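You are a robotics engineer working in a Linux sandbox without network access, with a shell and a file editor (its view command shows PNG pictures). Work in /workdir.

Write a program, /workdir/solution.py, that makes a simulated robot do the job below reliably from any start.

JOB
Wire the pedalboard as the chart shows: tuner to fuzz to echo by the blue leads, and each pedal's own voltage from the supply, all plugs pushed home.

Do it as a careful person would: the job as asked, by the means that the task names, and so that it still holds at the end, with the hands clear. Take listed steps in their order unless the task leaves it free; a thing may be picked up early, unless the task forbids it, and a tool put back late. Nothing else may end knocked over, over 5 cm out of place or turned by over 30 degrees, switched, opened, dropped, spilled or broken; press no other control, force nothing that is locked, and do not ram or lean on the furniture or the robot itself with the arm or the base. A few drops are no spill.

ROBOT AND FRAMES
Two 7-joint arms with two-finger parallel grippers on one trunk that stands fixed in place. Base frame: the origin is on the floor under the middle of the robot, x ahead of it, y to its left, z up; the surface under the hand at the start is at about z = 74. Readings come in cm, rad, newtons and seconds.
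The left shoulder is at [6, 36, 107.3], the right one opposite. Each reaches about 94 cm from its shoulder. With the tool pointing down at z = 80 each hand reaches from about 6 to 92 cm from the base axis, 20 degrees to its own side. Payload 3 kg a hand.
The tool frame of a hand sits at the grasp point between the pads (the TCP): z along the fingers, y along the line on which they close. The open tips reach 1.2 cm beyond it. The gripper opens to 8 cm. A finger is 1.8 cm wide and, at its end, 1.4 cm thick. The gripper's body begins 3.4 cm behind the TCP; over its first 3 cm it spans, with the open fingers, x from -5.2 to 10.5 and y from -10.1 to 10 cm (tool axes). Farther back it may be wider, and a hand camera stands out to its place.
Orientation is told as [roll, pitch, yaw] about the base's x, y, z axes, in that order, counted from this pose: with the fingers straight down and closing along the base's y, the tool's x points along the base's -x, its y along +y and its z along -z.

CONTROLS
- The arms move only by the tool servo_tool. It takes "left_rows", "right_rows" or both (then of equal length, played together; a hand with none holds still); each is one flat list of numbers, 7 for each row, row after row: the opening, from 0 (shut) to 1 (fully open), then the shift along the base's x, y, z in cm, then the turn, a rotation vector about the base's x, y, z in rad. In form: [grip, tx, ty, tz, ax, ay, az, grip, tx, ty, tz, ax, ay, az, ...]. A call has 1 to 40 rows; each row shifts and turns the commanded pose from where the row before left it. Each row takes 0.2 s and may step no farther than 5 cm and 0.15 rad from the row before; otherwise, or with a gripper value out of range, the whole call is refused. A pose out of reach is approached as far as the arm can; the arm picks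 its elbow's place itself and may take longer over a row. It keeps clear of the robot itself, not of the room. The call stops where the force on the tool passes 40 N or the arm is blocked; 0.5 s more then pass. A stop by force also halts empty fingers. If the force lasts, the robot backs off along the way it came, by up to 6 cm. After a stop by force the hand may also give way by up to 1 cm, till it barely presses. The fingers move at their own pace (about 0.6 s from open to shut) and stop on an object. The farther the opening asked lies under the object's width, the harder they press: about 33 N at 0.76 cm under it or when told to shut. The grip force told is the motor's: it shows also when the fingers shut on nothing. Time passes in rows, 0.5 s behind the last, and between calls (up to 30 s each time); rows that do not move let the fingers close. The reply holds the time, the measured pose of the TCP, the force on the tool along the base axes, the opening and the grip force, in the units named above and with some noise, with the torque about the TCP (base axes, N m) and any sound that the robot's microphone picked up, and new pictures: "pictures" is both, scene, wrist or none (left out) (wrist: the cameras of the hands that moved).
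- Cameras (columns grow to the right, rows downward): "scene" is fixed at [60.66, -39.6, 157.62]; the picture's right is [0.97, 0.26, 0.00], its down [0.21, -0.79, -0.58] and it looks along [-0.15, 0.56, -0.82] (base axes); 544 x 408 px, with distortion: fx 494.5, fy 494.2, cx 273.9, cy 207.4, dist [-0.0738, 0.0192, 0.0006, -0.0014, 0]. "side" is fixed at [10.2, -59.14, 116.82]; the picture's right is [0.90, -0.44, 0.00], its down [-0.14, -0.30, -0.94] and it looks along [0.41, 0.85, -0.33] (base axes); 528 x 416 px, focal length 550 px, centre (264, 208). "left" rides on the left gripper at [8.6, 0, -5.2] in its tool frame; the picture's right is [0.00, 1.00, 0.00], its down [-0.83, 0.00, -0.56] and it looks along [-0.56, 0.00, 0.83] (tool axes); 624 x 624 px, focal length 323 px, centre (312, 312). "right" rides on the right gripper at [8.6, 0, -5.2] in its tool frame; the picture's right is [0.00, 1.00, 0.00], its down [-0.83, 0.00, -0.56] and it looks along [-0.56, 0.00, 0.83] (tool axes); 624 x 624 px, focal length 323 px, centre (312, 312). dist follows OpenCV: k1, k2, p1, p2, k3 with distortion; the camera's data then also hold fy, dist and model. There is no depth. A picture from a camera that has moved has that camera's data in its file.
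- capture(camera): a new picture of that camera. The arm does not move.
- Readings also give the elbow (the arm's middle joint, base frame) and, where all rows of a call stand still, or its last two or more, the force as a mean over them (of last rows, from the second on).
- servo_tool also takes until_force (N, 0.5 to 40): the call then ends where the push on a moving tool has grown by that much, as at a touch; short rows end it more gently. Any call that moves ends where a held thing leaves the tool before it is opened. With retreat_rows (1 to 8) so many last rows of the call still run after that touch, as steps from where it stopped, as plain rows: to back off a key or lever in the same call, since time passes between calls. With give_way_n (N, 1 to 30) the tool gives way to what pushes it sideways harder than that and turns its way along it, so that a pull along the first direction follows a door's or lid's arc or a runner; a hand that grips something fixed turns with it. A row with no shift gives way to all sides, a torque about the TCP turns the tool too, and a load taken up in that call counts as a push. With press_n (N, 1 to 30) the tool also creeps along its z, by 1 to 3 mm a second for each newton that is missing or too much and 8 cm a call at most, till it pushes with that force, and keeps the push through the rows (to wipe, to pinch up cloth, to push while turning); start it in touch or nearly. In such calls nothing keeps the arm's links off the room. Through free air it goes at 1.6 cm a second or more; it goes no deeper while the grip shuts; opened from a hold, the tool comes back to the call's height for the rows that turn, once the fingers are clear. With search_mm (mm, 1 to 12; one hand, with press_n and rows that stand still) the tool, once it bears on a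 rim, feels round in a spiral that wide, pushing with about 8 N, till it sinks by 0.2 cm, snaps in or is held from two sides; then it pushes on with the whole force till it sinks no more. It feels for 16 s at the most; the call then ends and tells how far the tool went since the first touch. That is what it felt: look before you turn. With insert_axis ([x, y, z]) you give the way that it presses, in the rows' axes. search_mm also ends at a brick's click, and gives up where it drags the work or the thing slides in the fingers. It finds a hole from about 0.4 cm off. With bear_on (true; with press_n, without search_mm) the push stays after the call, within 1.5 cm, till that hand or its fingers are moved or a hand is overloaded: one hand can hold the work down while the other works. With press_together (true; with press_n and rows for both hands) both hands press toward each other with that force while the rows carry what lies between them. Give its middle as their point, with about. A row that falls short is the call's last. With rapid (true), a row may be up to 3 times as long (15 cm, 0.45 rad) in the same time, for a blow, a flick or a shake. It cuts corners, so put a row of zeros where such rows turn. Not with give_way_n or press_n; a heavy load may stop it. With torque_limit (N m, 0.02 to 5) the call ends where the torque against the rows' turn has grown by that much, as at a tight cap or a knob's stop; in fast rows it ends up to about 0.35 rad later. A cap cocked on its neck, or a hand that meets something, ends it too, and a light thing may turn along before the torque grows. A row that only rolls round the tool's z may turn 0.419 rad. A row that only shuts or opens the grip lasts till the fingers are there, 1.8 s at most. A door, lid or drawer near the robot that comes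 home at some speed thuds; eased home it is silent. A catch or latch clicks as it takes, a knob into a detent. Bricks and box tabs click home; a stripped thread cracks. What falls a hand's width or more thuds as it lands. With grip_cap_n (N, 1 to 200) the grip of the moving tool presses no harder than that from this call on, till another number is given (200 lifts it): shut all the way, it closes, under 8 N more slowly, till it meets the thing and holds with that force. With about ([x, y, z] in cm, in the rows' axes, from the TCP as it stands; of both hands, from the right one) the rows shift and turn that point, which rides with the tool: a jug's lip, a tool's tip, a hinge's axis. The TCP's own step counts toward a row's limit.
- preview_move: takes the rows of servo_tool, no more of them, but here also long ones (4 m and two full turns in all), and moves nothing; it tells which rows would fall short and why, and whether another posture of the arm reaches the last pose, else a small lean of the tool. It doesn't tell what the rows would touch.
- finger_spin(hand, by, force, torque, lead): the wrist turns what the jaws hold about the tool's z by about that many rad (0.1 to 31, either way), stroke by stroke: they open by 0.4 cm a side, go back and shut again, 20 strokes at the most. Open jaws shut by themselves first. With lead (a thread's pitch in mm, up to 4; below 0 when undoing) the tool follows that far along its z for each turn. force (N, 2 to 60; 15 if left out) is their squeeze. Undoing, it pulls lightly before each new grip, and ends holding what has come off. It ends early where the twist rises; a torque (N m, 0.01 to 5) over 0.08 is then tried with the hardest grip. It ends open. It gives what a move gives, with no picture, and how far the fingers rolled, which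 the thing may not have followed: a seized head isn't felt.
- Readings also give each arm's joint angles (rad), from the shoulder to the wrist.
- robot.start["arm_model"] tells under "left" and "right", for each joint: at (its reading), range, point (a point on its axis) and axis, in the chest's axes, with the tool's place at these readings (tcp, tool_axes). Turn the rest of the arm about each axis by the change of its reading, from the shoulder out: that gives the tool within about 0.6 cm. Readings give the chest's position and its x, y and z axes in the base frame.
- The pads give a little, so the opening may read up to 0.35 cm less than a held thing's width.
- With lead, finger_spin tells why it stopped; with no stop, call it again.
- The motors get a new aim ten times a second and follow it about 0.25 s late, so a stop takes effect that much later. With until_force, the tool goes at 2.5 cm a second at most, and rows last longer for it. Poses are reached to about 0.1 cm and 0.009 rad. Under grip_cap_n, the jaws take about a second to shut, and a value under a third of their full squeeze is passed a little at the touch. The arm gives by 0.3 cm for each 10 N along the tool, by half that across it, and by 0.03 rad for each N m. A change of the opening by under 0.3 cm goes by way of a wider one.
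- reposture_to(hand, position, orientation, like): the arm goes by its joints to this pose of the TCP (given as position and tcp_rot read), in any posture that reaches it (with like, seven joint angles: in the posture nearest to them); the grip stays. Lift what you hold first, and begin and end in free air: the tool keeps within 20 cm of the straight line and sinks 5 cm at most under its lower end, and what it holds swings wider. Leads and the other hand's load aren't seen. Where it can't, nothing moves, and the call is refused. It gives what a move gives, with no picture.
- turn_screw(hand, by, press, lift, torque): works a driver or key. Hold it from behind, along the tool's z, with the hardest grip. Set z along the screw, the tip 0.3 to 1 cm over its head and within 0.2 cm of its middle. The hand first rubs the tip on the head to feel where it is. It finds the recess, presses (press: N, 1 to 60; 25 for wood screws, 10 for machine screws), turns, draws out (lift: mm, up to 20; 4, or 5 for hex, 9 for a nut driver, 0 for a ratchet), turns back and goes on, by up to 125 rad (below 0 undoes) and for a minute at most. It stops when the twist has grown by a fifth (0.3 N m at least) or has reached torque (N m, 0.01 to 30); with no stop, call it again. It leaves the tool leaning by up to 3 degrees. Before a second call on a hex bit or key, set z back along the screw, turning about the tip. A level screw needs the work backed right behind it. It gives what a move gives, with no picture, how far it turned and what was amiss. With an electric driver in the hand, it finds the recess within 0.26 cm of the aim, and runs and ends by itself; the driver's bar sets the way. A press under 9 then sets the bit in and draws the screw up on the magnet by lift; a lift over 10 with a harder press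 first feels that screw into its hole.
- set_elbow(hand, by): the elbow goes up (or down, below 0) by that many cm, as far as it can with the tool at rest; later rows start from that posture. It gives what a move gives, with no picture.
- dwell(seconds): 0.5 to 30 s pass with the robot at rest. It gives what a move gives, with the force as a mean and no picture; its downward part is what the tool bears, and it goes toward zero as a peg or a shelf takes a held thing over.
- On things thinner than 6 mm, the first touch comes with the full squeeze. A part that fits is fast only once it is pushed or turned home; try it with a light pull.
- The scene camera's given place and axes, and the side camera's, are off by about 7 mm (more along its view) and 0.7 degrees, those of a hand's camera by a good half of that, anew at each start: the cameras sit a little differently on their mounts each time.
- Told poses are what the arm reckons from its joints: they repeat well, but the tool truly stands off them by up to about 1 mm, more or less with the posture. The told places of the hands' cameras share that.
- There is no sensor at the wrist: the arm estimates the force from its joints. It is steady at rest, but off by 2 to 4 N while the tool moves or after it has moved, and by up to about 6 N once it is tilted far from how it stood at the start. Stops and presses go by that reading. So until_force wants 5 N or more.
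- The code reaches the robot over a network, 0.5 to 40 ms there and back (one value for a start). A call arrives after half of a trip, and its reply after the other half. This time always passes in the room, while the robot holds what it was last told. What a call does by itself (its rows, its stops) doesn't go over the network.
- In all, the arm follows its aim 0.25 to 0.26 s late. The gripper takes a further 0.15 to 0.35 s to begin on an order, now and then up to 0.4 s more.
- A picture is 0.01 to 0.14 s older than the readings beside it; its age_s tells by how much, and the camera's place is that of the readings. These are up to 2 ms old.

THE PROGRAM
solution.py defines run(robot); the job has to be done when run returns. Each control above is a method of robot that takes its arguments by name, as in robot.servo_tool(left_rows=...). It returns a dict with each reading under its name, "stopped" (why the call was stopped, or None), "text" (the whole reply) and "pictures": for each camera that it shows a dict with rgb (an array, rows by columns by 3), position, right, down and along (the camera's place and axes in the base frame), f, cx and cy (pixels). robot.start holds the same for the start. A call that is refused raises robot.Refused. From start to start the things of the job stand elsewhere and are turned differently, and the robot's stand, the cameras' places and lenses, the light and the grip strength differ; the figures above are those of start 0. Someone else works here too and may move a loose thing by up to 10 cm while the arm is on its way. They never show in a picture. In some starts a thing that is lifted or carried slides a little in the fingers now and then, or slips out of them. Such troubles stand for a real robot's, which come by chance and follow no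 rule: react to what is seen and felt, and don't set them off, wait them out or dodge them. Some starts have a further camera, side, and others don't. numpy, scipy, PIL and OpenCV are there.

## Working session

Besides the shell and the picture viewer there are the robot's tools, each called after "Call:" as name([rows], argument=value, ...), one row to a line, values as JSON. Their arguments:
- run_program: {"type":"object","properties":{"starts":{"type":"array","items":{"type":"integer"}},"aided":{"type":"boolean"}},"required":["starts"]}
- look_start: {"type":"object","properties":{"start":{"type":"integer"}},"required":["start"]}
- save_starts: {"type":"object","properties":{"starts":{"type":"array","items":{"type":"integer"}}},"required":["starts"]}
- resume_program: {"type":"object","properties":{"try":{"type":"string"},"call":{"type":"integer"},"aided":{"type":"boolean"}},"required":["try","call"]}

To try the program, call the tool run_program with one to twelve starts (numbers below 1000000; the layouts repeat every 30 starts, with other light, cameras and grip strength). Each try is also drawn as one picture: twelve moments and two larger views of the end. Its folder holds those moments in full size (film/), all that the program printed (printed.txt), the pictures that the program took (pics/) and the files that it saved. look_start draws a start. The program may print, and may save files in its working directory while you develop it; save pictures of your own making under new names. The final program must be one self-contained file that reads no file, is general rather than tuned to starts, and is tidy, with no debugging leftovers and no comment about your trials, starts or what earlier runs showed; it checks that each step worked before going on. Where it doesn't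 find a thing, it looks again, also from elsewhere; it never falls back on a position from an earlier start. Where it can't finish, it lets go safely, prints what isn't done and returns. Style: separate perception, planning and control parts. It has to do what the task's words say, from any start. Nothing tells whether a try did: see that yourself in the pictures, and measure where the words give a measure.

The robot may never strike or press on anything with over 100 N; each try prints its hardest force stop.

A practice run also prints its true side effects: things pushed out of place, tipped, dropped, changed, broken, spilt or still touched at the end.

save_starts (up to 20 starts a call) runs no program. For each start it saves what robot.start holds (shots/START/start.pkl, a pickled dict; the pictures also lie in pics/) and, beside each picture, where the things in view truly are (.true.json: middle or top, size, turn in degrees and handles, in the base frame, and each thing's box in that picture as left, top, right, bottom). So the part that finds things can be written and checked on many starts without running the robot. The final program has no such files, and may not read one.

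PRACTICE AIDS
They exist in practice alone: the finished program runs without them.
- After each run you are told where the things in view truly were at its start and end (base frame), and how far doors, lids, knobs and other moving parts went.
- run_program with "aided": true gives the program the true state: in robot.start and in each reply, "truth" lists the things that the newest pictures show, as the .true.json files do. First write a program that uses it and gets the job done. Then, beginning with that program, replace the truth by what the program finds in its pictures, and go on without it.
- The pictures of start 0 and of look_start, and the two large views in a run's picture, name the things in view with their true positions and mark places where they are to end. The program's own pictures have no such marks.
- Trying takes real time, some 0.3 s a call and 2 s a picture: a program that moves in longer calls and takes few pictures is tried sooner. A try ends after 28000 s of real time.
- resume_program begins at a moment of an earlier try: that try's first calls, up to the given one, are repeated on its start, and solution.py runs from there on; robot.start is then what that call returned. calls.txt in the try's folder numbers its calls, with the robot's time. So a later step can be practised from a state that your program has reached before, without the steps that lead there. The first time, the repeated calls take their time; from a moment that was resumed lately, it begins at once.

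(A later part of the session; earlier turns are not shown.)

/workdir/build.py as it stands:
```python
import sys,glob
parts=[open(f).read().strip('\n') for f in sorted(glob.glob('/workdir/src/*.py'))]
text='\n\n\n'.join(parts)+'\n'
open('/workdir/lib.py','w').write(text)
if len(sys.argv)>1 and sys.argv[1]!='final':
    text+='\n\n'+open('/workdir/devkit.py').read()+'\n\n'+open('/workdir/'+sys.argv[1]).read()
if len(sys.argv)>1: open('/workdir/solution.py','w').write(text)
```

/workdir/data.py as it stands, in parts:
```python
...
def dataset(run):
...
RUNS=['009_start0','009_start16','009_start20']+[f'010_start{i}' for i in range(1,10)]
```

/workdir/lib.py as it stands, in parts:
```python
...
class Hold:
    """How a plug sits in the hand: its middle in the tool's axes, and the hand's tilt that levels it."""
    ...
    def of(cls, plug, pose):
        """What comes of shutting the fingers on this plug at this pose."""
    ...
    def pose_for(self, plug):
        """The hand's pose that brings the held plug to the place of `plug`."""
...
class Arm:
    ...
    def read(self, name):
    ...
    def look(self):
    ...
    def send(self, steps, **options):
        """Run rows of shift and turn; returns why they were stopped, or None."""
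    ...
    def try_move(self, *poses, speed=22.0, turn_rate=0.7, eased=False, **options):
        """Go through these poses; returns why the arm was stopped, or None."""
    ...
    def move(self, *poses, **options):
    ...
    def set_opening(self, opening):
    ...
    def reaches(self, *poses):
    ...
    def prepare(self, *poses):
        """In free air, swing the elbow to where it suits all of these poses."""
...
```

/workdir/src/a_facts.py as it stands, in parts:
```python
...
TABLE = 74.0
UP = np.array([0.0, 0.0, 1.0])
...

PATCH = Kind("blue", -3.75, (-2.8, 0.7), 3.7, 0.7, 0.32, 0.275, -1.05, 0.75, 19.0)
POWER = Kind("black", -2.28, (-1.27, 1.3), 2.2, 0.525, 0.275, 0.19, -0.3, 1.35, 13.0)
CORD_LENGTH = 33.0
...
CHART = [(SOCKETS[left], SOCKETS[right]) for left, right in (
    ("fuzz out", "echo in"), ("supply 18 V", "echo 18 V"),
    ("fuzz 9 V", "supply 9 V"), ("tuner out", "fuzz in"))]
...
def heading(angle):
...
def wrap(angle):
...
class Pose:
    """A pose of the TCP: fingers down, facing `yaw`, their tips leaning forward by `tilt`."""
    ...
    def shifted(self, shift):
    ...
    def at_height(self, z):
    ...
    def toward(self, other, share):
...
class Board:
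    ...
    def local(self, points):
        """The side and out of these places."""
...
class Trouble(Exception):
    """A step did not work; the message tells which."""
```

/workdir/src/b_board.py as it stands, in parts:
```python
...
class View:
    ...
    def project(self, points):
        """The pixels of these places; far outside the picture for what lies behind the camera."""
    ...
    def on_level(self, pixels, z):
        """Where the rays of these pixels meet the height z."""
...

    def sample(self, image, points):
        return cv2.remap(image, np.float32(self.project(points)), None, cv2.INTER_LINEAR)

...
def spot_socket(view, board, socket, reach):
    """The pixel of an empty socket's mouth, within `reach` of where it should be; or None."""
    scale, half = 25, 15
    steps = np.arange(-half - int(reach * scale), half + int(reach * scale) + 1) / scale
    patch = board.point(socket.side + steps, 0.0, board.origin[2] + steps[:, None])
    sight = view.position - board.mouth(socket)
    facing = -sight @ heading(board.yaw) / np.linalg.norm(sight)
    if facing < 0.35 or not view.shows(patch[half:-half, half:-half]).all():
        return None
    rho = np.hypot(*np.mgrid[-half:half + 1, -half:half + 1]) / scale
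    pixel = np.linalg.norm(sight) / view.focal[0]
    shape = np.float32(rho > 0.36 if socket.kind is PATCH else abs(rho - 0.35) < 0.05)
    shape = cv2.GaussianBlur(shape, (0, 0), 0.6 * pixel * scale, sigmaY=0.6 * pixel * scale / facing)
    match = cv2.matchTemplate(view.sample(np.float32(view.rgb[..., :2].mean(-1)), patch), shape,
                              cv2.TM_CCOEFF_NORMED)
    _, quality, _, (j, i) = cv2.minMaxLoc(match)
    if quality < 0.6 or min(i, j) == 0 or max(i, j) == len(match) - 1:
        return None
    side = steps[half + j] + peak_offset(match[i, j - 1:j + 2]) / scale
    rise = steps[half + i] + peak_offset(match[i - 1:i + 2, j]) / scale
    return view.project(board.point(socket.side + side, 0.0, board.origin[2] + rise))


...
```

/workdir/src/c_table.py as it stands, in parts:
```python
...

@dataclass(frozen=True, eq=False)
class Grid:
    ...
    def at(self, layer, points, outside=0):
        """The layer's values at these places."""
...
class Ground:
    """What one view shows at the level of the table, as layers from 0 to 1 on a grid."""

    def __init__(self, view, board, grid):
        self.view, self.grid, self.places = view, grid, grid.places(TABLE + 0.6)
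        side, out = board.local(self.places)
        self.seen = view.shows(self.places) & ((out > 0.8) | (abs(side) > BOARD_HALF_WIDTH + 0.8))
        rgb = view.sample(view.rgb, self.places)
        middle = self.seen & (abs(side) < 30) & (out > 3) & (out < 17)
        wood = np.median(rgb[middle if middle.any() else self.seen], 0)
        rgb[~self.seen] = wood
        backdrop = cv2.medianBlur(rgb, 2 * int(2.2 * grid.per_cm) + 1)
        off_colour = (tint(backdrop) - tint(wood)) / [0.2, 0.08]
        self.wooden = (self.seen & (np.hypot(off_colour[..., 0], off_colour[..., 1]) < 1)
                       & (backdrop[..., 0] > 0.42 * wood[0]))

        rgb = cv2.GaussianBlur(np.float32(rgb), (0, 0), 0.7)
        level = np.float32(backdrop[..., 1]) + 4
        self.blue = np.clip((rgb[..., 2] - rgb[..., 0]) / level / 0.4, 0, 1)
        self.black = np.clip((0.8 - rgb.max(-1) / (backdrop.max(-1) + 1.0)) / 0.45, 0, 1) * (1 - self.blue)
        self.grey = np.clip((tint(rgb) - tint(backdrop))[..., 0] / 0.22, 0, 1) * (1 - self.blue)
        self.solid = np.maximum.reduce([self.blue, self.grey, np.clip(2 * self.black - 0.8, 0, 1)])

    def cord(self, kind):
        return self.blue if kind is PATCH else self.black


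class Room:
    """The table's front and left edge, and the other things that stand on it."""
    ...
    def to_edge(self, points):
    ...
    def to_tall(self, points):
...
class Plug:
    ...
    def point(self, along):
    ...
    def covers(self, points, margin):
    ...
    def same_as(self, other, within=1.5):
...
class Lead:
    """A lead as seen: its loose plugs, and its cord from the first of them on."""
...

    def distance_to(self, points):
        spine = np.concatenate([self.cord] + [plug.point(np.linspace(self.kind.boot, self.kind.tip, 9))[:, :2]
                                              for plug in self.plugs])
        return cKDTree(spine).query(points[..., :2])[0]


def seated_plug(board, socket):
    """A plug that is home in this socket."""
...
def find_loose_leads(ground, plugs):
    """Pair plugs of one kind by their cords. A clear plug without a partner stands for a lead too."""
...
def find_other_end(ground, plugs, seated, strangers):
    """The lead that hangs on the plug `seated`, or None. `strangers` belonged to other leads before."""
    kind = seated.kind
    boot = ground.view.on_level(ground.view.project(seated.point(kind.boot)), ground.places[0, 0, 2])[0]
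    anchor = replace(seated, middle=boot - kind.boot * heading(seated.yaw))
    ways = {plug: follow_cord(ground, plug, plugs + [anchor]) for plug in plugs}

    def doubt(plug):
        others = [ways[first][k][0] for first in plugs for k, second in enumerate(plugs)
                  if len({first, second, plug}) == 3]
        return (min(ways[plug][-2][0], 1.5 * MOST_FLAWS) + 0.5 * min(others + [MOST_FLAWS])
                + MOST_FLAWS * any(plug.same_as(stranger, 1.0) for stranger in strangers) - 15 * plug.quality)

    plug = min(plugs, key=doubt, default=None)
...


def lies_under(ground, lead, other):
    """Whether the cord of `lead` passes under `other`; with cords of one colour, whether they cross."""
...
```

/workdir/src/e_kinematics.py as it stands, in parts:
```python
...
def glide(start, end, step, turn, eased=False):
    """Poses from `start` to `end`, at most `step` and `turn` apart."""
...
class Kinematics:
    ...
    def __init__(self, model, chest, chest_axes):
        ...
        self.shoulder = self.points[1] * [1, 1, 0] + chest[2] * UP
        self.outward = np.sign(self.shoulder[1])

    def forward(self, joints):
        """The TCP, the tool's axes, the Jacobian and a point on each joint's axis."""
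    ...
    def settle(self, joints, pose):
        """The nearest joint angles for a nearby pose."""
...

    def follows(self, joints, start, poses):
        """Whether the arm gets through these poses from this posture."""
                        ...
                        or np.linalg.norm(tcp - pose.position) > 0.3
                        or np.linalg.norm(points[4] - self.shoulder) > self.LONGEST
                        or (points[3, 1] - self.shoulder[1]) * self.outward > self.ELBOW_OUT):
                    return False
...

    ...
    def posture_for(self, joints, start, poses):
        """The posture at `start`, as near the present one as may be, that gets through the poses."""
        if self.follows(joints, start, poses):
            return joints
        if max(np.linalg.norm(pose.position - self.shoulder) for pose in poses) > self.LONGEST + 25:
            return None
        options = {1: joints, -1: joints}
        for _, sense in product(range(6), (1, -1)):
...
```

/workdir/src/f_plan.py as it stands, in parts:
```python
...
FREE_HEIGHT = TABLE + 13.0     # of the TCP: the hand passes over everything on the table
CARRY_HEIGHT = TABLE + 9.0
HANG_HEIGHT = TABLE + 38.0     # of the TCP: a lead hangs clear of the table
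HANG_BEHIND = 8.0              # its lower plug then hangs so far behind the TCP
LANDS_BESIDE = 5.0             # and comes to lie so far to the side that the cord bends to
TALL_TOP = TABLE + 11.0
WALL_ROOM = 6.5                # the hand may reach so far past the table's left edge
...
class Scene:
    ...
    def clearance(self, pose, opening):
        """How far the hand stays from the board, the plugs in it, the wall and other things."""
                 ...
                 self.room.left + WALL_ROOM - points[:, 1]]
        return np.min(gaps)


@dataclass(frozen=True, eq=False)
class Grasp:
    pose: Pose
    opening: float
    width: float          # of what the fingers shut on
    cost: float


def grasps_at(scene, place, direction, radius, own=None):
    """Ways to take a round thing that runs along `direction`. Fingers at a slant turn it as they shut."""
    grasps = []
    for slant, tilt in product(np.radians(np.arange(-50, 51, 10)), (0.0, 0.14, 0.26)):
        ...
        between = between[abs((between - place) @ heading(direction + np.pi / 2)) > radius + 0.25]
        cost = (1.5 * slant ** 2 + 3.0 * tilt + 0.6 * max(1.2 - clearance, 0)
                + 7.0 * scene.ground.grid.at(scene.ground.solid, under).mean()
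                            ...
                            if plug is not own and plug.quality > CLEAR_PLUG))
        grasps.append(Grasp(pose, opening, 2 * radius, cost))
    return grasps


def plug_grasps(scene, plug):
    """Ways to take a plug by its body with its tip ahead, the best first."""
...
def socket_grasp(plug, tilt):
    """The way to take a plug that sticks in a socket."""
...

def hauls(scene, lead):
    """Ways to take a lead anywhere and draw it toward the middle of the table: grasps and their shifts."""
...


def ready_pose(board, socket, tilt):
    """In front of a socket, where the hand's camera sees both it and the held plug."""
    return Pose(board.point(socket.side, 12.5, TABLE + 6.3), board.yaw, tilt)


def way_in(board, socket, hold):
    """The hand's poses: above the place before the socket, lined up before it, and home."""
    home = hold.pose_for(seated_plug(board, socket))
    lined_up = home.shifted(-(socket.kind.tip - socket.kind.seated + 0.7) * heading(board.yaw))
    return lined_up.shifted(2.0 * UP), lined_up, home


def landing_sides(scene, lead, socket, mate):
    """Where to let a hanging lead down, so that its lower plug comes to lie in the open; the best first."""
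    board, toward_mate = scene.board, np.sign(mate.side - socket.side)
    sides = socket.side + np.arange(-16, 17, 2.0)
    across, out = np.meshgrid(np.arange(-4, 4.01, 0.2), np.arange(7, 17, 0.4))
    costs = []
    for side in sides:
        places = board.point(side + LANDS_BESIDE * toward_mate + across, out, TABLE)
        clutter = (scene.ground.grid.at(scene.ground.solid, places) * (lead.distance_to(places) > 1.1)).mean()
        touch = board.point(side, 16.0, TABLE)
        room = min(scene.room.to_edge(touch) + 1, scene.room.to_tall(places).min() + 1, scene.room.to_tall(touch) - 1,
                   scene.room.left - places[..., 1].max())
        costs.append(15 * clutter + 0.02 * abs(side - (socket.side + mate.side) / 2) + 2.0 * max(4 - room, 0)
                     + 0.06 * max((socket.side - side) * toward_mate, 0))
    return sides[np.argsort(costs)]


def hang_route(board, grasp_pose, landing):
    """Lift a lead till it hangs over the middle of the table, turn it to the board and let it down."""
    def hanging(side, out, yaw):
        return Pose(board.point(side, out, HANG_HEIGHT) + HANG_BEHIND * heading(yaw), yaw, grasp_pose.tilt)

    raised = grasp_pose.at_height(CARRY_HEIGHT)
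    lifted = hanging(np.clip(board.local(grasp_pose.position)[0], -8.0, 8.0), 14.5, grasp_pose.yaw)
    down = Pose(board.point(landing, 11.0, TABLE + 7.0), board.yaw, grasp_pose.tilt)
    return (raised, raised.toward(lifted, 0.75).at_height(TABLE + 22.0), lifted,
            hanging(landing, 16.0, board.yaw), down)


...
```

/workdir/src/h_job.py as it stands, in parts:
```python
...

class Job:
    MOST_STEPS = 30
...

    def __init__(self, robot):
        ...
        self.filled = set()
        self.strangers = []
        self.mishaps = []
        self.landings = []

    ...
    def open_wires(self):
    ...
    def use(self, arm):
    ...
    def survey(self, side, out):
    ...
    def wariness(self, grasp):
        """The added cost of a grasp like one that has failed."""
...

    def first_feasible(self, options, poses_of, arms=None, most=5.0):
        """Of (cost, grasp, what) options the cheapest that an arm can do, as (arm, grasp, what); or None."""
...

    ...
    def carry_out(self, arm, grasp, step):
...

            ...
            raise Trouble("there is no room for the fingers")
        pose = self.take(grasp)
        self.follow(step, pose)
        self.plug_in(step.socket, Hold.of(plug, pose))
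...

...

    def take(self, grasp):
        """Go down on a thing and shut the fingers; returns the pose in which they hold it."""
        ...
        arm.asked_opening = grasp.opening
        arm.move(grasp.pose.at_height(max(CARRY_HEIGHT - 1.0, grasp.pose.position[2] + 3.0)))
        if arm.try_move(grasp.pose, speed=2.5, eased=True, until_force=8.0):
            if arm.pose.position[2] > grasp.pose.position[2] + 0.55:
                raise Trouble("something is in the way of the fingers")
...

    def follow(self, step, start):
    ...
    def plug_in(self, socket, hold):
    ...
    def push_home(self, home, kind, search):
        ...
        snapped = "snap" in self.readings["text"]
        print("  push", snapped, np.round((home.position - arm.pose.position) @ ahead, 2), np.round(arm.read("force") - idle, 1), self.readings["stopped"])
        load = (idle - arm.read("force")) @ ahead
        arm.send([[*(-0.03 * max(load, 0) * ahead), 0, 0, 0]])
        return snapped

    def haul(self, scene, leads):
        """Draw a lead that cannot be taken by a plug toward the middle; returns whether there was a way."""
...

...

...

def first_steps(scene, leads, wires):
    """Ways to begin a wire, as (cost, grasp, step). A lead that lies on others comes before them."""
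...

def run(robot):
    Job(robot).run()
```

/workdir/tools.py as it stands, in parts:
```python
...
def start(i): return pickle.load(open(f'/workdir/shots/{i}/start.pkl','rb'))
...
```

View /workdir/tmp/a.png

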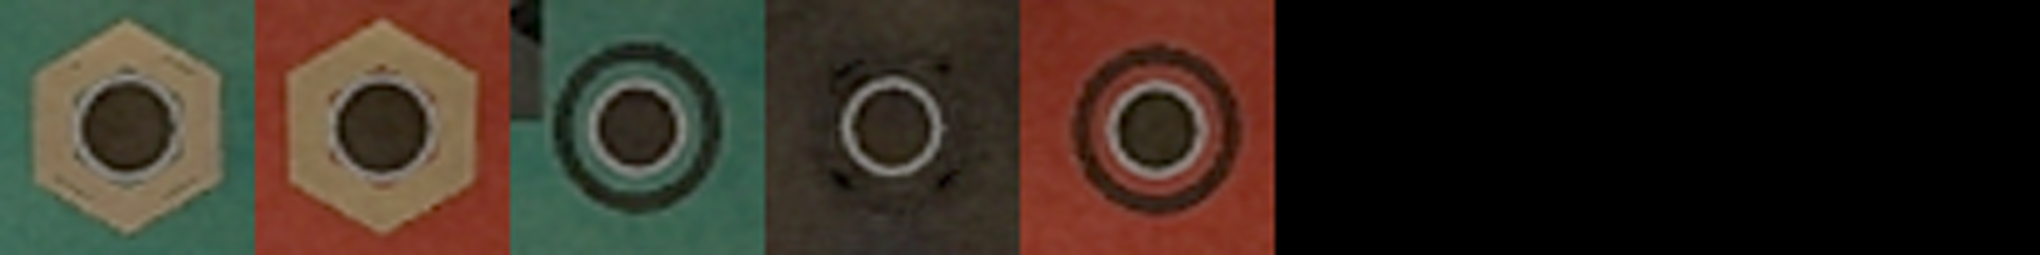

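```bash
cd /workdir && python - <<'EOF'
s=open('src/b_board.py').read()
s=s.replace("np.float32(view.rgb[..., :2].mean(-1))","np.float32(view.rgb.min(-1))").replace("abs(rho - 0.35) < 0.05","abs(rho - 0.36) < 0.05").replace("quality < 0.6","quality < 0.55")
s=s.replace('''    def sample(self''','''    def cast(self, points, z):
        """The places at the height z that these places hide."""
        rays = points - self.position
        return self.position + rays * (z - self.position[2]) / rays[..., 2:]

    def sample(self''')
open('src/b_board.py','w').write(s)
s=open('src/a_facts.py').read()
s=s.replace("-1.05, 0.75, 19.0","-1.05, 0.55, 19.0").replace("-0.3, 1.35, 13.0","-0.3, 1.2, 13.0")
open('src/a_facts.py','w').write(s)
s=open('src/c_table.py').read()
s=s.replace('''    def __init__(self, view, board, grid):
        self.view, self.grid, self.places = view, grid, grid.places(TABLE + 0.6)''','''    LEVEL = TABLE + 0.6

    def __init__(self, view, board, grid):
        self.view, self.grid, self.places = view, grid, grid.places(self.LEVEL)''').replace('''on a grid."""

    LEVEL''','''on a grid."""
    LEVEL''')
s=s.replace("ground.view.on_level(ground.view.project(seated.point(kind.boot)), ground.places[0, 0, 2])[0]","ground.view.cast(seated.point(kind.boot), ground.LEVEL)")
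s=s.replace('''    def distance_to(self, points):
        spine''','''    def bend(self, plug):
        """1 if the cord bends round to the left of this plug, else -1."""
        steps = np.diff(self.cord, axis=0)
        turning = wrap(np.diff(np.arctan2(steps[:, 1], steps[:, 0]))).sum()
        return 1 if (turning < 0) == (plug is self.plugs[0]) else -1

    def distance_to(self, points):
        spine''')
open('src/c_table.py','w').write(s)

s=open('src/e_kinematics.py').read()
s=s.replace('''        self.outward =''','''        self.wrist = (self.points[4] - self.tcp) @ self.tool
        self.outward =''')
s=s.replace('''                        or np.linalg.norm(points[4] - self.shoulder) > self.LONGEST
''','')
s=s.replace('''        if self.follows(joints, start, poses):
            return joints
        if max(np.linalg.norm(pose.position - self.shoulder) for pose in poses) > self.LONGEST + 25:
            return None
''','''        if any(np.linalg.norm(pose.position + pose.axes @ self.wrist - self.shoulder) > self.LONGEST for pose in poses):
            return None
        if self.follows(joints, start, poses):
            return joints
''')
open('src/e_kinematics.py','w').write(s)

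s=open('src/f_plan.py').read()
s=s.replace('''        return np.min(gaps)
''','''        return np.min(gaps)

    def under_loops(self, points):
        """Whether these places lie where the cords of plugged leads stand off the table."""
        side, out = self.board.local(points)
        loops = [(side < left.side + 2.5) & (side > right.side - 2.5) for left, right in CHART
                 if self.filled.intersection((left, right))]
        return np.any(loops, 0) & (out < 16.0)

    def clutter(self, points, height=0.0):
        """How surely something lies at these places, or passes at this height over them."""
        seen = self.ground.view.cast(points * [1, 1, 0] + (self.ground.LEVEL + height) * UP, self.ground.LEVEL)
        return self.ground.grid.at(self.ground.solid, seen)
''')
a=s.index("        cost = (1.5 * slant"); b=s.index("        grasps.append(")
s=s[:a]+'''        raised = np.maximum(scene.clutter(under, 1.5), scene.clutter(under, 3.0)) * scene.under_loops(under)
        cost = (1.3 * slant ** 2 + 2.5 * tilt + 0.6 * max(1.2 - clearance, 0)
                + 7.0 * scene.clutter(under).mean() + 3.0 * raised.mean() + 5.0 * scene.clutter(between).mean()
                + 4.0 * max([plug.quality * plug.covers(np.r_[under, between], 0.1).any()
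                             for plug in scene.plugs if plug is not own], default=0.0))
'''+s[b:]
a=s.index("def hauls(")
s=s[:a]+'''def ready_pose(board, socket, tilt):
    """In front of a socket, where the hand's camera sees both it and the held plug."""
    return Pose(board.point(socket.side, 12.5, TABLE + 6.3), board.yaw, tilt)


def way_in(board, socket, hold):
    """The hand's poses: above the place before the socket, lined up before it, and home."""
    home = hold.pose_for(seated_plug(board, socket))
    lined_up = home.shifted(-(socket.kind.tip - socket.kind.seated + 0.7) * heading(board.yaw))
    return lined_up.shifted(2.0 * UP), lined_up, home


@dataclass(frozen=True, eq=False)
class Step:
    """Take `plug` of `lead` to `socket`. With `landing`, the lead is hung and let down at that side first."""
    lead: Lead
    plug: Plug
    socket: Socket
    landing: float = None

    def route(self, board, start):
        raised = start.at_height(CARRY_HEIGHT)
        if self.landing is None:
            return raised, ready_pose(board, self.socket, start.tilt).at_height(CARRY_HEIGHT)

        def hanging(side, out, yaw):
            return Pose(board.point(side, out, HANG_HEIGHT) + HANG_BEHIND * heading(yaw), yaw, start.tilt)

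        lifted = hanging(np.clip(board.local(start.position)[0], -8.0, 8.0), 14.5, start.yaw)
        return (raised, raised.toward(lifted, 0.75).at_height(TABLE + 22.0), lifted,
                hanging(self.landing, 16.0, board.yaw),
                Pose(board.point(self.landing, 11.0, TABLE + 7.0), board.yaw, start.tilt))

    def poses(self, board, pose):
        """Every pose on the way, from above the grasp at `pose` on."""
        return (pose.at_height(FREE_HEIGHT), pose, *self.route(board, pose), ready_pose(board, self.socket, pose.tilt),
                way_in(board, self.socket, Hold.of(self.plug, pose))[-1])


@dataclass(frozen=True, eq=False)
class Haul:
    """Draw a lead over the table."""
    shift: np.ndarray

    def poses(self, board, pose):
        return pose.at_height(FREE_HEIGHT), pose, pose.shifted(self.shift)


def landings(scene, lead, bend, socket, mate):
    """Where to let a hanging lead down, so that its lower plug comes to lie in the open: (cost, side), best first."""
    board, room, toward_mate = scene.board, scene.room, np.sign(mate.side - socket.side)
    across, out = np.meshgrid(np.arange(-4, 4.01, 0.2), np.arange(5, 15, 0.4))
    options = []
    for offset in np.arange(-20, 21, 2.0):
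        side = socket.side + offset - LANDS_BESIDE * bend
        places, touch = board.point(socket.side + offset + across, out, TABLE), board.point(side, 16.0, TABLE)
        space = min(room.to_edge(touch), room.to_tall(touch) - 2, room.to_tall(places).min(),
                    room.left - places[..., 1].max() + 1)
        cost = (12 * (scene.clutter(places) * (lead.distance_to(places) > 1.1)).mean()
                + 1.5 * scene.under_loops(places).mean() + 1.0 * max(3 - space, 0)
                + 0.25 * max(11 - abs(offset), 0) + 0.1 * max(abs(offset) - 16, 0)
                + 1.0 * (offset * toward_mate < 0) + 0.7 * (bend != toward_mate))
        options.append((cost, side))
    return sorted(options)


def pairing_cost(scene, leads, lead, wire):
    """The cost of using this lead for this wire next. What lies on top or would be buried goes first."""
    cost = 0.8 * CHART.index(wire) + 3 * (1 - lead.plugs[0].quality)
    middle = scene.board.point((wire[0].side + wire[1].side) / 2, 10.0, TABLE)
    cost += np.linalg.norm(np.mean([plug.middle for plug in lead.plugs], 0) - middle) / 25
    wired = replace(scene, filled=frozenset(wire))
    for other in leads:
        if other is not lead:
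            cost += 0.7 * sum(wired.under_loops(plug.middle) for plug in other.plugs)
            if other.kind is not lead.kind:
                cost += 6.0 * lies_under(scene.ground, lead, other) - 0.7 * lies_under(scene.ground, other, lead)
    return cost


def first_steps(scene, leads, wires):
    """Ways to begin a wire, or to bring a lead where it can be taken: (cost, grasp, step or haul)."""
    for lead in leads:
        costs = {wire: pairing_cost(scene, leads, lead, wire) for wire in wires if wire[0].kind is lead.kind}
        grasps = {plug: [grasp for grasp in plug_grasps(scene, plug)[:30] if grasp.cost < FAIR_GRASP]
                  for plug in lead.plugs}
        for plug, wire in product(lead.plugs, costs):
            for socket, mate in (wire, wire[::-1]):
                for cost, side in landings(scene, lead, lead.bend(plug), socket, mate)[:3]:
                    step = Step(lead, plug, socket, side)
                    yield from ((costs[wire] + cost, grasp, step) for grasp in grasps[plug])
        if not any(grasps.values()):
            yield from hauls(scene, lead, min(costs.values()) + 1.5)


def hauls(scene, lead, cost):
    """Ways to take a lead anywhere and draw it toward the middle of the table: (cost, grasp, haul)."""
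    kind, board = lead.kind, scene.board
    grasps = [grasp for plug in lead.plugs for turn in (0.0, np.pi)
              for grasp in grasps_at(scene, plug.point(np.mean(kind.body)), plug.yaw + turn, kind.radius, plug)]
    for before, place, after in zip(lead.cord[2::3], lead.cord[3::3], lead.cord[4::3]):
        if scene.ground.grid.at(scene.ground.cord(kind), place) > 0.6 and scene.room.to_edge(place) > 1.5:
            direction = np.arctan2(*(after - before)[::-1])
            grasps += [replace(grasp, cost=grasp.cost + 0.5) for turn in (0.0, np.pi)
                       for grasp in grasps_at(scene, np.r_[place, TABLE], direction + turn, kind.cord_radius)]
    plug_side, plug_out = board.local(np.mean([plug.middle for plug in lead.plugs], 0))
    for grasp in grasps:
        side, out = board.local(grasp.pose.position)
        goal = board.point(side + np.clip(-plug_side / 2, -9.0, 9.0), np.clip(out + 14.0 - plug_out, 11.0, 18.0), 0.0)
        shift = (goal - grasp.pose.position) * [1, 1, 0]
        if np.linalg.norm(shift) > 3.0 and all(
                scene.clearance(grasp.pose.shifted(share * shift + 0.6 * UP), grasp.opening) > 0.35
                for share in np.linspace(0, 1, 7)):
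            yield cost, grasp, Haul(shift)
'''
s=s.replace("TALL_TOP =","FAIR_GRASP = 3.0               # the highest cost of a grasp that is worth trying\nTALL_TOP =")
open('src/f_plan.py','w').write(s)

s=open('src/h_job.py').read()
a=s.index("@dataclass"); b=s.index("class Job:")
s=s[:a]+s[b:]
a=s.index("def first_steps"); b=s.index("def run(robot)")
s=s[:a]+s[b:]
a=s.index("    def first_feasible("); b=s.index("    def take(self")
s=s[:a]+'''    def choose(self, options, arms=None):
        """Of (cost, grasp, plan) options the cheapest that an arm can do, as (arm, grasp, plan); or None."""
        options = [(cost + grasp.cost + self.wariness(grasp), grasp, plan) for cost, grasp, plan in options
                   if grasp.cost + self.wariness(grasp) < FAIR_GRASP + 1.5]
        ranked = sorted(((cost + 0.8 * (arm is self.right), arm, grasp, plan) for cost, grasp, plan in options
                         for arm in arms or (self.left, self.right)), key=lambda option: option[0])
        beyond = set()
        for _, arm, grasp, plan in ranked:
            if (arm, grasp) not in beyond:
                poses = plan.poses(self.board, grasp.pose)
                if not arm.reaches(*poses[:2]):
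                    beyond.add((arm, grasp))
                elif arm.reaches(*poses):
                    return arm, grasp, plan
        return None

    def begin_wire(self):
        for stand in self.SURVEYS:
            scene = self.survey(*stand)
            leads = [lead for kind in {wire[0].kind for wire in self.open_wires()}
                     for lead in find_loose_leads(scene.ground, [plug for plug in scene.plugs if plug.kind is kind])]
            choice = (self.choose(first_steps(scene, leads, self.open_wires()))
                      or self.choose(option for lead in leads for option in hauls(scene, lead, 0.0)))
            if choice and isinstance(choice[2], Haul):
                return self.haul(scene, *choice)
            if choice:
                self.strangers = [plug for plug in scene.plugs if plug not in choice[2].lead.plugs]
                self.bend = choice[2].lead.bend(choice[2].plug)
                return self.connect(scene, *choice)
        raise Trouble("no loose lead can be taken")

    def finish_wire(self, done, socket):
        for stand in self.SURVEYS:
            scene = self.survey(*stand)
            lead = find_other_end(scene.ground, [plug for plug in scene.plugs if plug.kind is socket.kind],
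                                  seated_plug(self.board, done), self.strangers)
            if lead:
                step = Step(lead, lead.plugs[0], socket)
                choice = self.choose((0.0, grasp, step) for grasp in plug_grasps(scene, step.plug))
                if choice:
                    return self.connect(scene, *choice)
                break
        return self.lay_again(scene, lead, done, socket)

    # ---- Handling ------------------------------------------------------------------

    def connect(self, scene, arm, grasp, step):
        """Look at the plug from close by, take it and put it into its socket."""
        print(f"Taking a {step.plug.kind.name} plug to {step.socket.name} with the {arm.side} hand.")
        poses = step.poses(self.board, grasp.pose)
        overhead = [poses[0].shifted(ahead * heading(grasp.pose.yaw)) for ahead in (5.0, 2.5)]
        overhead = [pose for pose in overhead if scene.clearance(pose, grasp.opening) > 0 and arm.reaches(pose, *poses)]
        self.approach(arm, grasp, (*overhead[:1], *poses))

        scene = self.scene(arm.look(), step.plug.middle, 9.0, least=0.5)
        plug = next((plug for plug in scene.plugs if plug.same_as(step.plug)), None)
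        choice = plug and self.choose(((0.7 * abs(other.pose.yaw - grasp.pose.yaw), other, replace(step, plug=plug))
                                       for other in plug_grasps(scene, plug)), [arm])
        self.mishaps.append((choice[1] if choice else grasp).pose)
        if not choice:
            raise Trouble("there is no room for the fingers" if plug else "the plug is not where it was seen")
        _, grasp, step = choice
        arm.prepare(*step.poses(self.board, grasp.pose))
        pose = self.take(grasp)
        self.follow(step, pose)
        self.plug_in(step.socket, Hold.of(plug, pose))
        self.mishaps.pop()

    def approach(self, arm, grasp, poses):
        self.use(arm)
        arm.asked_opening = grasp.opening
        arm.prepare(*poses)
        arm.move(poses[0])

'''+s[b:]
s=s.replace('''        arm.move(grasp.pose.at_height(max(CARRY_HEIGHT - 1.0, grasp.pose.position[2] + 3.0)))
''','''        arm.move(grasp.pose.at_height(FREE_HEIGHT), grasp.pose.at_height(CARRY_HEIGHT - 1.0))
''').replace("grasp.pose.position[2] + 0.55:","grasp.pose.position[2] + max(grasp.width / 2 - 0.1, 0.15):")
s=s.replace('''        load = (idle - arm.read("force")) @ ahead
        arm.send([[*(-0.03 * max(load, 0) * ahead), 0, 0, 0]])
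''','')
s=s.replace('''np.round(arm.read("force") - idle, 1), self.readings["stopped"])''','''np.round(arm.read("force") - idle))''')
a=s.index("    def haul("); b=s.index("        pose = self.take(grasp)\n        drawn")
s=s[:a]+'''    def haul(self, scene, arm, grasp, haul):
        print(f"Drawing a lead into the open with the {arm.side} hand.")
        self.approach(arm, grasp, haul.poses(self.board, grasp.pose))
        self.mishaps.append(grasp.pose)
        pose = self.take(grasp).shifted(0.6 * UP)
        arm.try_move(pose, pose.shifted(haul.shift), speed=2.5, until_force=12.0)
        arm.set_opening(grasp.width + 1.0)
        arm.move(arm.pose.at_height(FREE_HEIGHT))

    def lay_again(self, scene, lead, done, mate):
        """Pull a lead's first plug out again and let the lead down anew, as its other plug cannot be taken."""
        plug = seated_plug(self.board, done)
        lead = lead or Lead((plug,), plug.middle[None, :2])
        scene = replace(scene, filled=scene.filled - {done})
        choice = self.choose((cost + 1.5 * sum(socket is done and abs(side - tried) < 3 for socket, tried in self.landings),
                              socket_grasp(plug, tilt), Step(lead, plug, done, side))
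                             for tilt in (0.0, 0.2) for cost, side in landings(scene, lead, self.bend, done, mate))
        if choice is None:
            raise Trouble(f"the other plug of the lead in {done.name} cannot be taken")
        arm, grasp, step = choice
        print(f"Laying the lead in {done.name} again with the {arm.side} hand.")
        self.approach(arm, grasp, step.poses(self.board, grasp.pose))
'''+s[b:]
s=s.replace("        self.strangers = []\n","        self.strangers, self.bend = [], 1\n")
open('src/h_job.py','w').write(s)
EOF
python build.py dev.py; cat > t12.py <<'EOF'
from data import *
import time,sys
class Fake:
    Refused=KeyError
    def __init__(s,st): s.start=st
def setpose(job,arm,pose):
    k=arm.kinematics; q=k.posture_for(arm.read('joint angles'),arm.pose,[pose])
    for p in glide(arm.pose,pose,3,0.15): q=k.settle(q,p)
    job.readings.update({arm.side+'_joint angles':q,arm.side+'_position':pose.position,arm.side+'_tcp_rot':[0,-pose.tilt,pose.yaw]})
if __name__=='__main__':
  for run in RUNS:
    b,m,V,T,s=dataset(run); job=Job(Fake(s)); job.board=b; job.room=Room(V['survey'],b)
    if run==RUNS[0]:
        k=job.left.kinematics; f=k.forward(k.rest+0.3); print(k.wrist,(f[3][4]-f[0])@f[1])
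    setpose(job,job.right,Pose(np.array([42,-32,111.]),0.)); setpose(job,job.left,Pose(b.point(0,12,101),b.yaw,-0.15))
    t=time.time(); sc=job.scene(V['survey'][1],b.point([-38,38],[[0],[30]],0),1.0); t1=time.time()
    leads=[l for kind in (PATCH,POWER) for l in find_loose_leads(sc.ground,[p for p in sc.plugs if p.kind is kind])]; t2=time.time()
    opts=list(first_steps(sc,leads,CHART)); t3=time.time(); arm,g,p=job.choose(opts); t4=time.time()
    print(run[4:],[(l.kind.name[:3],len(l.plugs)) for l in leads if len(l.plugs)!=2],arm.side,'at %.0f,%.0f yaw %.1f tilt %.2f cost %.1f'%(*b.local(g.pose.position),g.pose.yaw-b.yaw,g.pose.tilt,g.cost),
      (p.plug.kind.name,p.socket.name,round(p.landing),p.lead.bend(p.plug)) if isinstance(p,Step) else ('haul',p.shift.round()),np.diff([t,t1,t2,t3,t4]).round(1))
EOF
python t12.py
```

```text
[ 8.7931050e+00 -1.9118000e-02 -2.0701466e+01] [  8.40589054   2.58116055 -20.701466  ]
start0 [('bla', 1), ('bla', 1)] left at 12,17 yaw 1.7 tilt 0.00 cost 0.1 ('blue', 'echo in', -5, 1) [0.3 0.3 0.6 0.1]
start16 [] left at 11,19 yaw 1.4 tilt 0.00 cost 0.4 ('blue', 'fuzz out', -8, -1) [0.2 0.2 0.4 0. ]
start20 [] left at 1,13 yaw 2.0 tilt 0.00 cost 0.6 ('haul', array([-6.,  6., -0.])) [0.2 0.3 1.5 0.1]
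start1 [] left at 15,23 yaw 1.5 tilt 0.00 cost 0.1 ('blue', 'fuzz out', 22, -1) [0.2 0.3 0.7 0. ]
start2 [] left at -16,9 yaw -0.6 tilt 0.00 cost 0.4 ('blue', 'fuzz out', -18, 1) [0.2 0.3 0.6 0. ]
start3 [] left at 12,21 yaw 1.2 tilt 0.00 cost 0.3 ('blue', 'fuzz out', 24, -1) [0.2 0.3 0.6 0. ]
start4 [('blu', 1), ('blu', 1)] left at 20,16 yaw 1.4 tilt 0.00 cost 0.2 ('blue', 'fuzz out', -8, -1) [0.2 0.3 0.6 0. ]
start5 [] left at 11,18 yaw -1.6 tilt 0.00 cost 0.6 ('haul', array([ 2., -9., -0.])) [0.2 0.3 2.1 0. ]
start6 [('bla', 1), ('bla', 1)] left at -14,12 yaw -1.6 tilt 0.00 cost 0.1 ('blue', 'echo in', -5, 1) [0.2 0.3 0.6 0. ]
start7 [] left at 12,17 yaw 1.8 tilt 0.00 cost 0.1 ('blue', 'echo in', -5, 1) [0.2 0.3 0.6 0.3]
start8 [] left at 13,17 yaw 1.2 tilt 0.00 cost 0.0 ('blue', 'echo in', -31, 1) [0.2 0.3 0.6 0. ]
start9 [] left at -8,12 yaw -2.0 tilt 0.00 cost 0.1 ('blue', 'echo in', -5, 1) [0.2 0.3 0.6 0. ]
```

```bash
cd /workdir && python - <<'EOF'
s=open('src/e_kinematics.py').read()
s=s.replace('''        self.wrist = (self.points[4] - self.tcp) @ self.tool
''','''        self.wrist = (self.points[4] - self.tcp) @ self.tool
''')
s=s.replace('''                        or (points[3, 1]''','''                        or np.linalg.norm(points[4] - self.shoulder) > self.LONGEST
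                        or (points[3, 1]''')
s=s.replace('''        if any(np.linalg.norm(pose.position + pose.axes @ self.wrist - self.shoulder) > self.LONGEST for pose in poses):
            return None
''','''        if any(self.too_far(pose) for pose in poses):
            return None
''').replace('''    def follows(self''','''    def too_far(self, pose):
        """Whether the wrist, which stands off the tool's axis, is out of reach whichever way it stands."""
        aside, _, behind = np.hypot(*self.wrist[:2]), *self.wrist[1:]
        shoulder = (self.shoulder - pose.position) @ pose.axes
        return np.hypot(np.hypot(*shoulder[:2]) - aside, shoulder[2] - behind) > self.LONGEST

    def follows(self''').replace('''        aside, _, behind = np.hypot(*self.wrist[:2]), *self.wrist[1:]
''','').replace("np.hypot(*shoulder[:2]) - aside, shoulder[2] - behind)","np.hypot(*shoulder[:2]) - np.hypot(*self.wrist[:2]), shoulder[2] - self.wrist[2])")
open('src/e_kinematics.py','w').write(s)
s=open('t12.py').read()
s+='''    if len(sys.argv)>1 and run.split('start')[1] in sys.argv[1:]:
      for l in leads:
        print('     ',l.kind.name,[(np.round(b.local(p.middle)).astype(int).tolist(),[round(g.cost,1) for g in plug_grasps(sc,p)[:1]]) for p in l.plugs],[(w[0].name,round(pairing_cost(sc,leads,l,w),1),[round(landings(sc,l,bd,*ww)[0][0],1) for ww in (w,w[::-1]) for bd in(1,-1)]) for w in CHART if w[0].kind is l.kind])
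'''
s=s.replace("    if run==RUNS[0]:\n        k=job.left.kinematics; f=k.forward(k.rest+0.3); print(k.wrist,(f[3][4]-f[0])@f[1])\n","")
s=s.replace("if __name__=='__main__':\n","if __name__=='__main__':\n  np.set_printoptions(legacy='1.25')\n")
open('t12.py','w').write(s)
EOF
python build.py dev.py; python t12.py 0 20 1 5 | head -24
```

```text
start0 [('bla', 1), ('bla', 1)] left at 12,17 yaw 1.7 tilt 0.00 cost 0.1 ('blue', 'echo in', -5, 1) [0.3 0.3 0.6 0.1]
      blue [([-23, 4], []), ([-24, 8], [1.4])] [('fuzz out', 1.1, [1.3, 0.6, 1.5, 2.2]), ('tuner out', 4.9, [2.4, 1.7, 0.6, 1.8])]
      blue [([13, 17], [0.0]), ([11, 21], [0.2])] [('fuzz out', 1.7, [2.0, 1.3, 1.2, 1.9]), ('tuner out', 4.5, [1.8, 1.1, 0.6, 1.8])]
      black [([9, 8], []), ([8, 12], [0.1])] [('supply 18 V', 9.3, [2.0, 1.3, 1.2, 1.9]), ('fuzz 9 V', 8.4, [2.0, 1.4, 0.3, 1.0])]
      black [([-17, 15], [0.4])] [('supply 18 V', 2.3, [2.2, 1.5, 2.3, 3.0]), ('fuzz 9 V', 3.4, [2.0, 1.5, 1.1, 1.8])]
      black [([-14, 12], [2.4])] [('supply 18 V', 2.2, [2.2, 1.5, 2.3, 3.0]), ('fuzz 9 V', 3.3, [2.0, 1.5, 1.1, 1.8])]
start16 [] left at 11,19 yaw 1.4 tilt 0.00 cost 0.4 ('blue', 'fuzz out', -8, -1) [0.2 0.2 0.4 0. ]
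start20 [] left at 1,13 yaw 2.0 tilt 0.00 cost 0.6 ('haul', array([-6.,  6., -0.])) [0.2 0.3 1.6 0.1]
      blue [([21, 13], [0.0]), ([22, 17], [0.2])] [('fuzz out', 2.6, [2.7, 2.1, 1.6, 2.3]), ('tuner out', 3.6, [2.7, 2.0, 1.2, 2.3])]
      blue [([-13, 9], [5.0]), ([-13, 6], [])] [('fuzz out', -0.1, [1.2, 0.5, 0.2, 0.9]), ('tuner out', 3.6, [0.9, 0.2, 1.1, 1.8])]
      black [([-25, 16], [0.3]), ([-25, 20], [0.9])] [('supply 18 V', 3.2, [1.3, 0.6, 2.0, 2.7]), ('fuzz 9 V', 3.0, [2.7, 2.0, 1.1, 1.8])]
      black [([18, 5], []), ([18, 9], [5.6])] [('supply 18 V', 9.5, [1.4, 0.7, 1.5, 2.2]), ('fuzz 9 V', 8.5, [2.8, 2.1, 0.5, 1.2])]
start1 [] left at 15,23 yaw 1.5 tilt 0.00 cost 0.1 ('blue', 'fuzz out', 22, -1) [0.2 0.3 0.7 0. ]
      blue [([16, 23], [0.1]), ([16, 18], [0.1])] [('fuzz out', 2.6, [1.9, 1.2, 1.5, 2.2]), ('tuner out', 4.6, [2.2, 1.5, 1.0, 2.2])]
      blue [([-14, 4], []), ([-14, 8], [])] [('fuzz out', 6.0, [1.4, 0.7, 0.7, 1.4]), ('tuner out', 10.5, [1.4, 0.7, 1.0, 2.2])]
      black [([9, 10], [1.7]), ([10, 5], [])] [('supply 18 V', 8.6, [2.0, 1.3, 1.0, 1.7]), ('fuzz 9 V', 7.6, [1.6, 0.9, 0.3, 1.0])]
      black [([-23, 6], [1.4]), ([-26, 10], [0.5])] [('supply 18 V', 3.3, [1.3, 0.6, 1.7, 2.3]), ('fuzz 9 V', 3.0, [1.9, 1.5, 1.2, 1.9])]
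start2 [] left at -16,9 yaw -0.6 tilt 0.00 cost 0.4 ('blue', 'fuzz out', -18, 1) [0.2 0.3 0.6 0. ]
start3 [] left at 12,21 yaw 1.2 tilt 0.00 cost 0.3 ('blue', 'fuzz out', 24, -1) [0.2 0.3 0.6 0. ]
start4 [('blu', 1), ('blu', 1)] left at 20,16 yaw 1.4 tilt 0.00 cost 0.2 ('blue', 'fuzz out', -8, -1) [0.2 0.3 0.6 0. ]
start5 [] left at 11,18 yaw -1.6 tilt 0.00 cost 0.6 ('haul', array([ 2., -9., -0.])) [0.2 0.3 2.1 0. ]
      blue [([17, 18], [5.0]), ([17, 15], [4.8])] [('fuzz out', 2.5, [1.8, 1.1, 1.6, 2.3]), ('tuner out', 2.2, [2.3, 1.6, 2.1, 3.2])]
      blue [([-13, 8], [2.5]), ([-13, 4], [])] [('fuzz out', 1.5, [1.2, 0.5, 1.3, 2.0]), ('tuner out', 4.6, [1.9, 1.2, 2.0, 2.7])]
      black [([23, 6], [0.8]), ([23, 10], [0.5])] [('supply 18 V', 4.4, [1.2, 0.5, 2.1, 2.8]), ('fuzz 9 V', 3.4, [2.0, 1.4, 1.3, 2.0])]
```

```bash
cd /workdir && ls && wc -l src/*.py
```

```text
ba.py
ba2.py
build.py
coarse.py
data.py
dev.py
devkit.py
ev.py
explore_lib.py
kin_test.py
lib.py
pics
plot_layouts.py
rect.py
rect2.py
runs
shots
show.py
solution.py
src
start0
t1.py
t10.py
t11.py
t12.py
t2.py
t3.py
t4.py
t5.py
t6.py
t7.py
t8.py
t9.py
tmp
tools.py
v.py
x_common.py
x_data.py
x_pow.py
  127 src/a_facts.py
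  163 src/b_board.py
  268 src/c_table.py
  111 src/d_outline.py
   87 src/e_kinematics.py
  227 src/f_plan.py
   85 src/g_arm.py
  318 src/h_job.py
 1386 total
```

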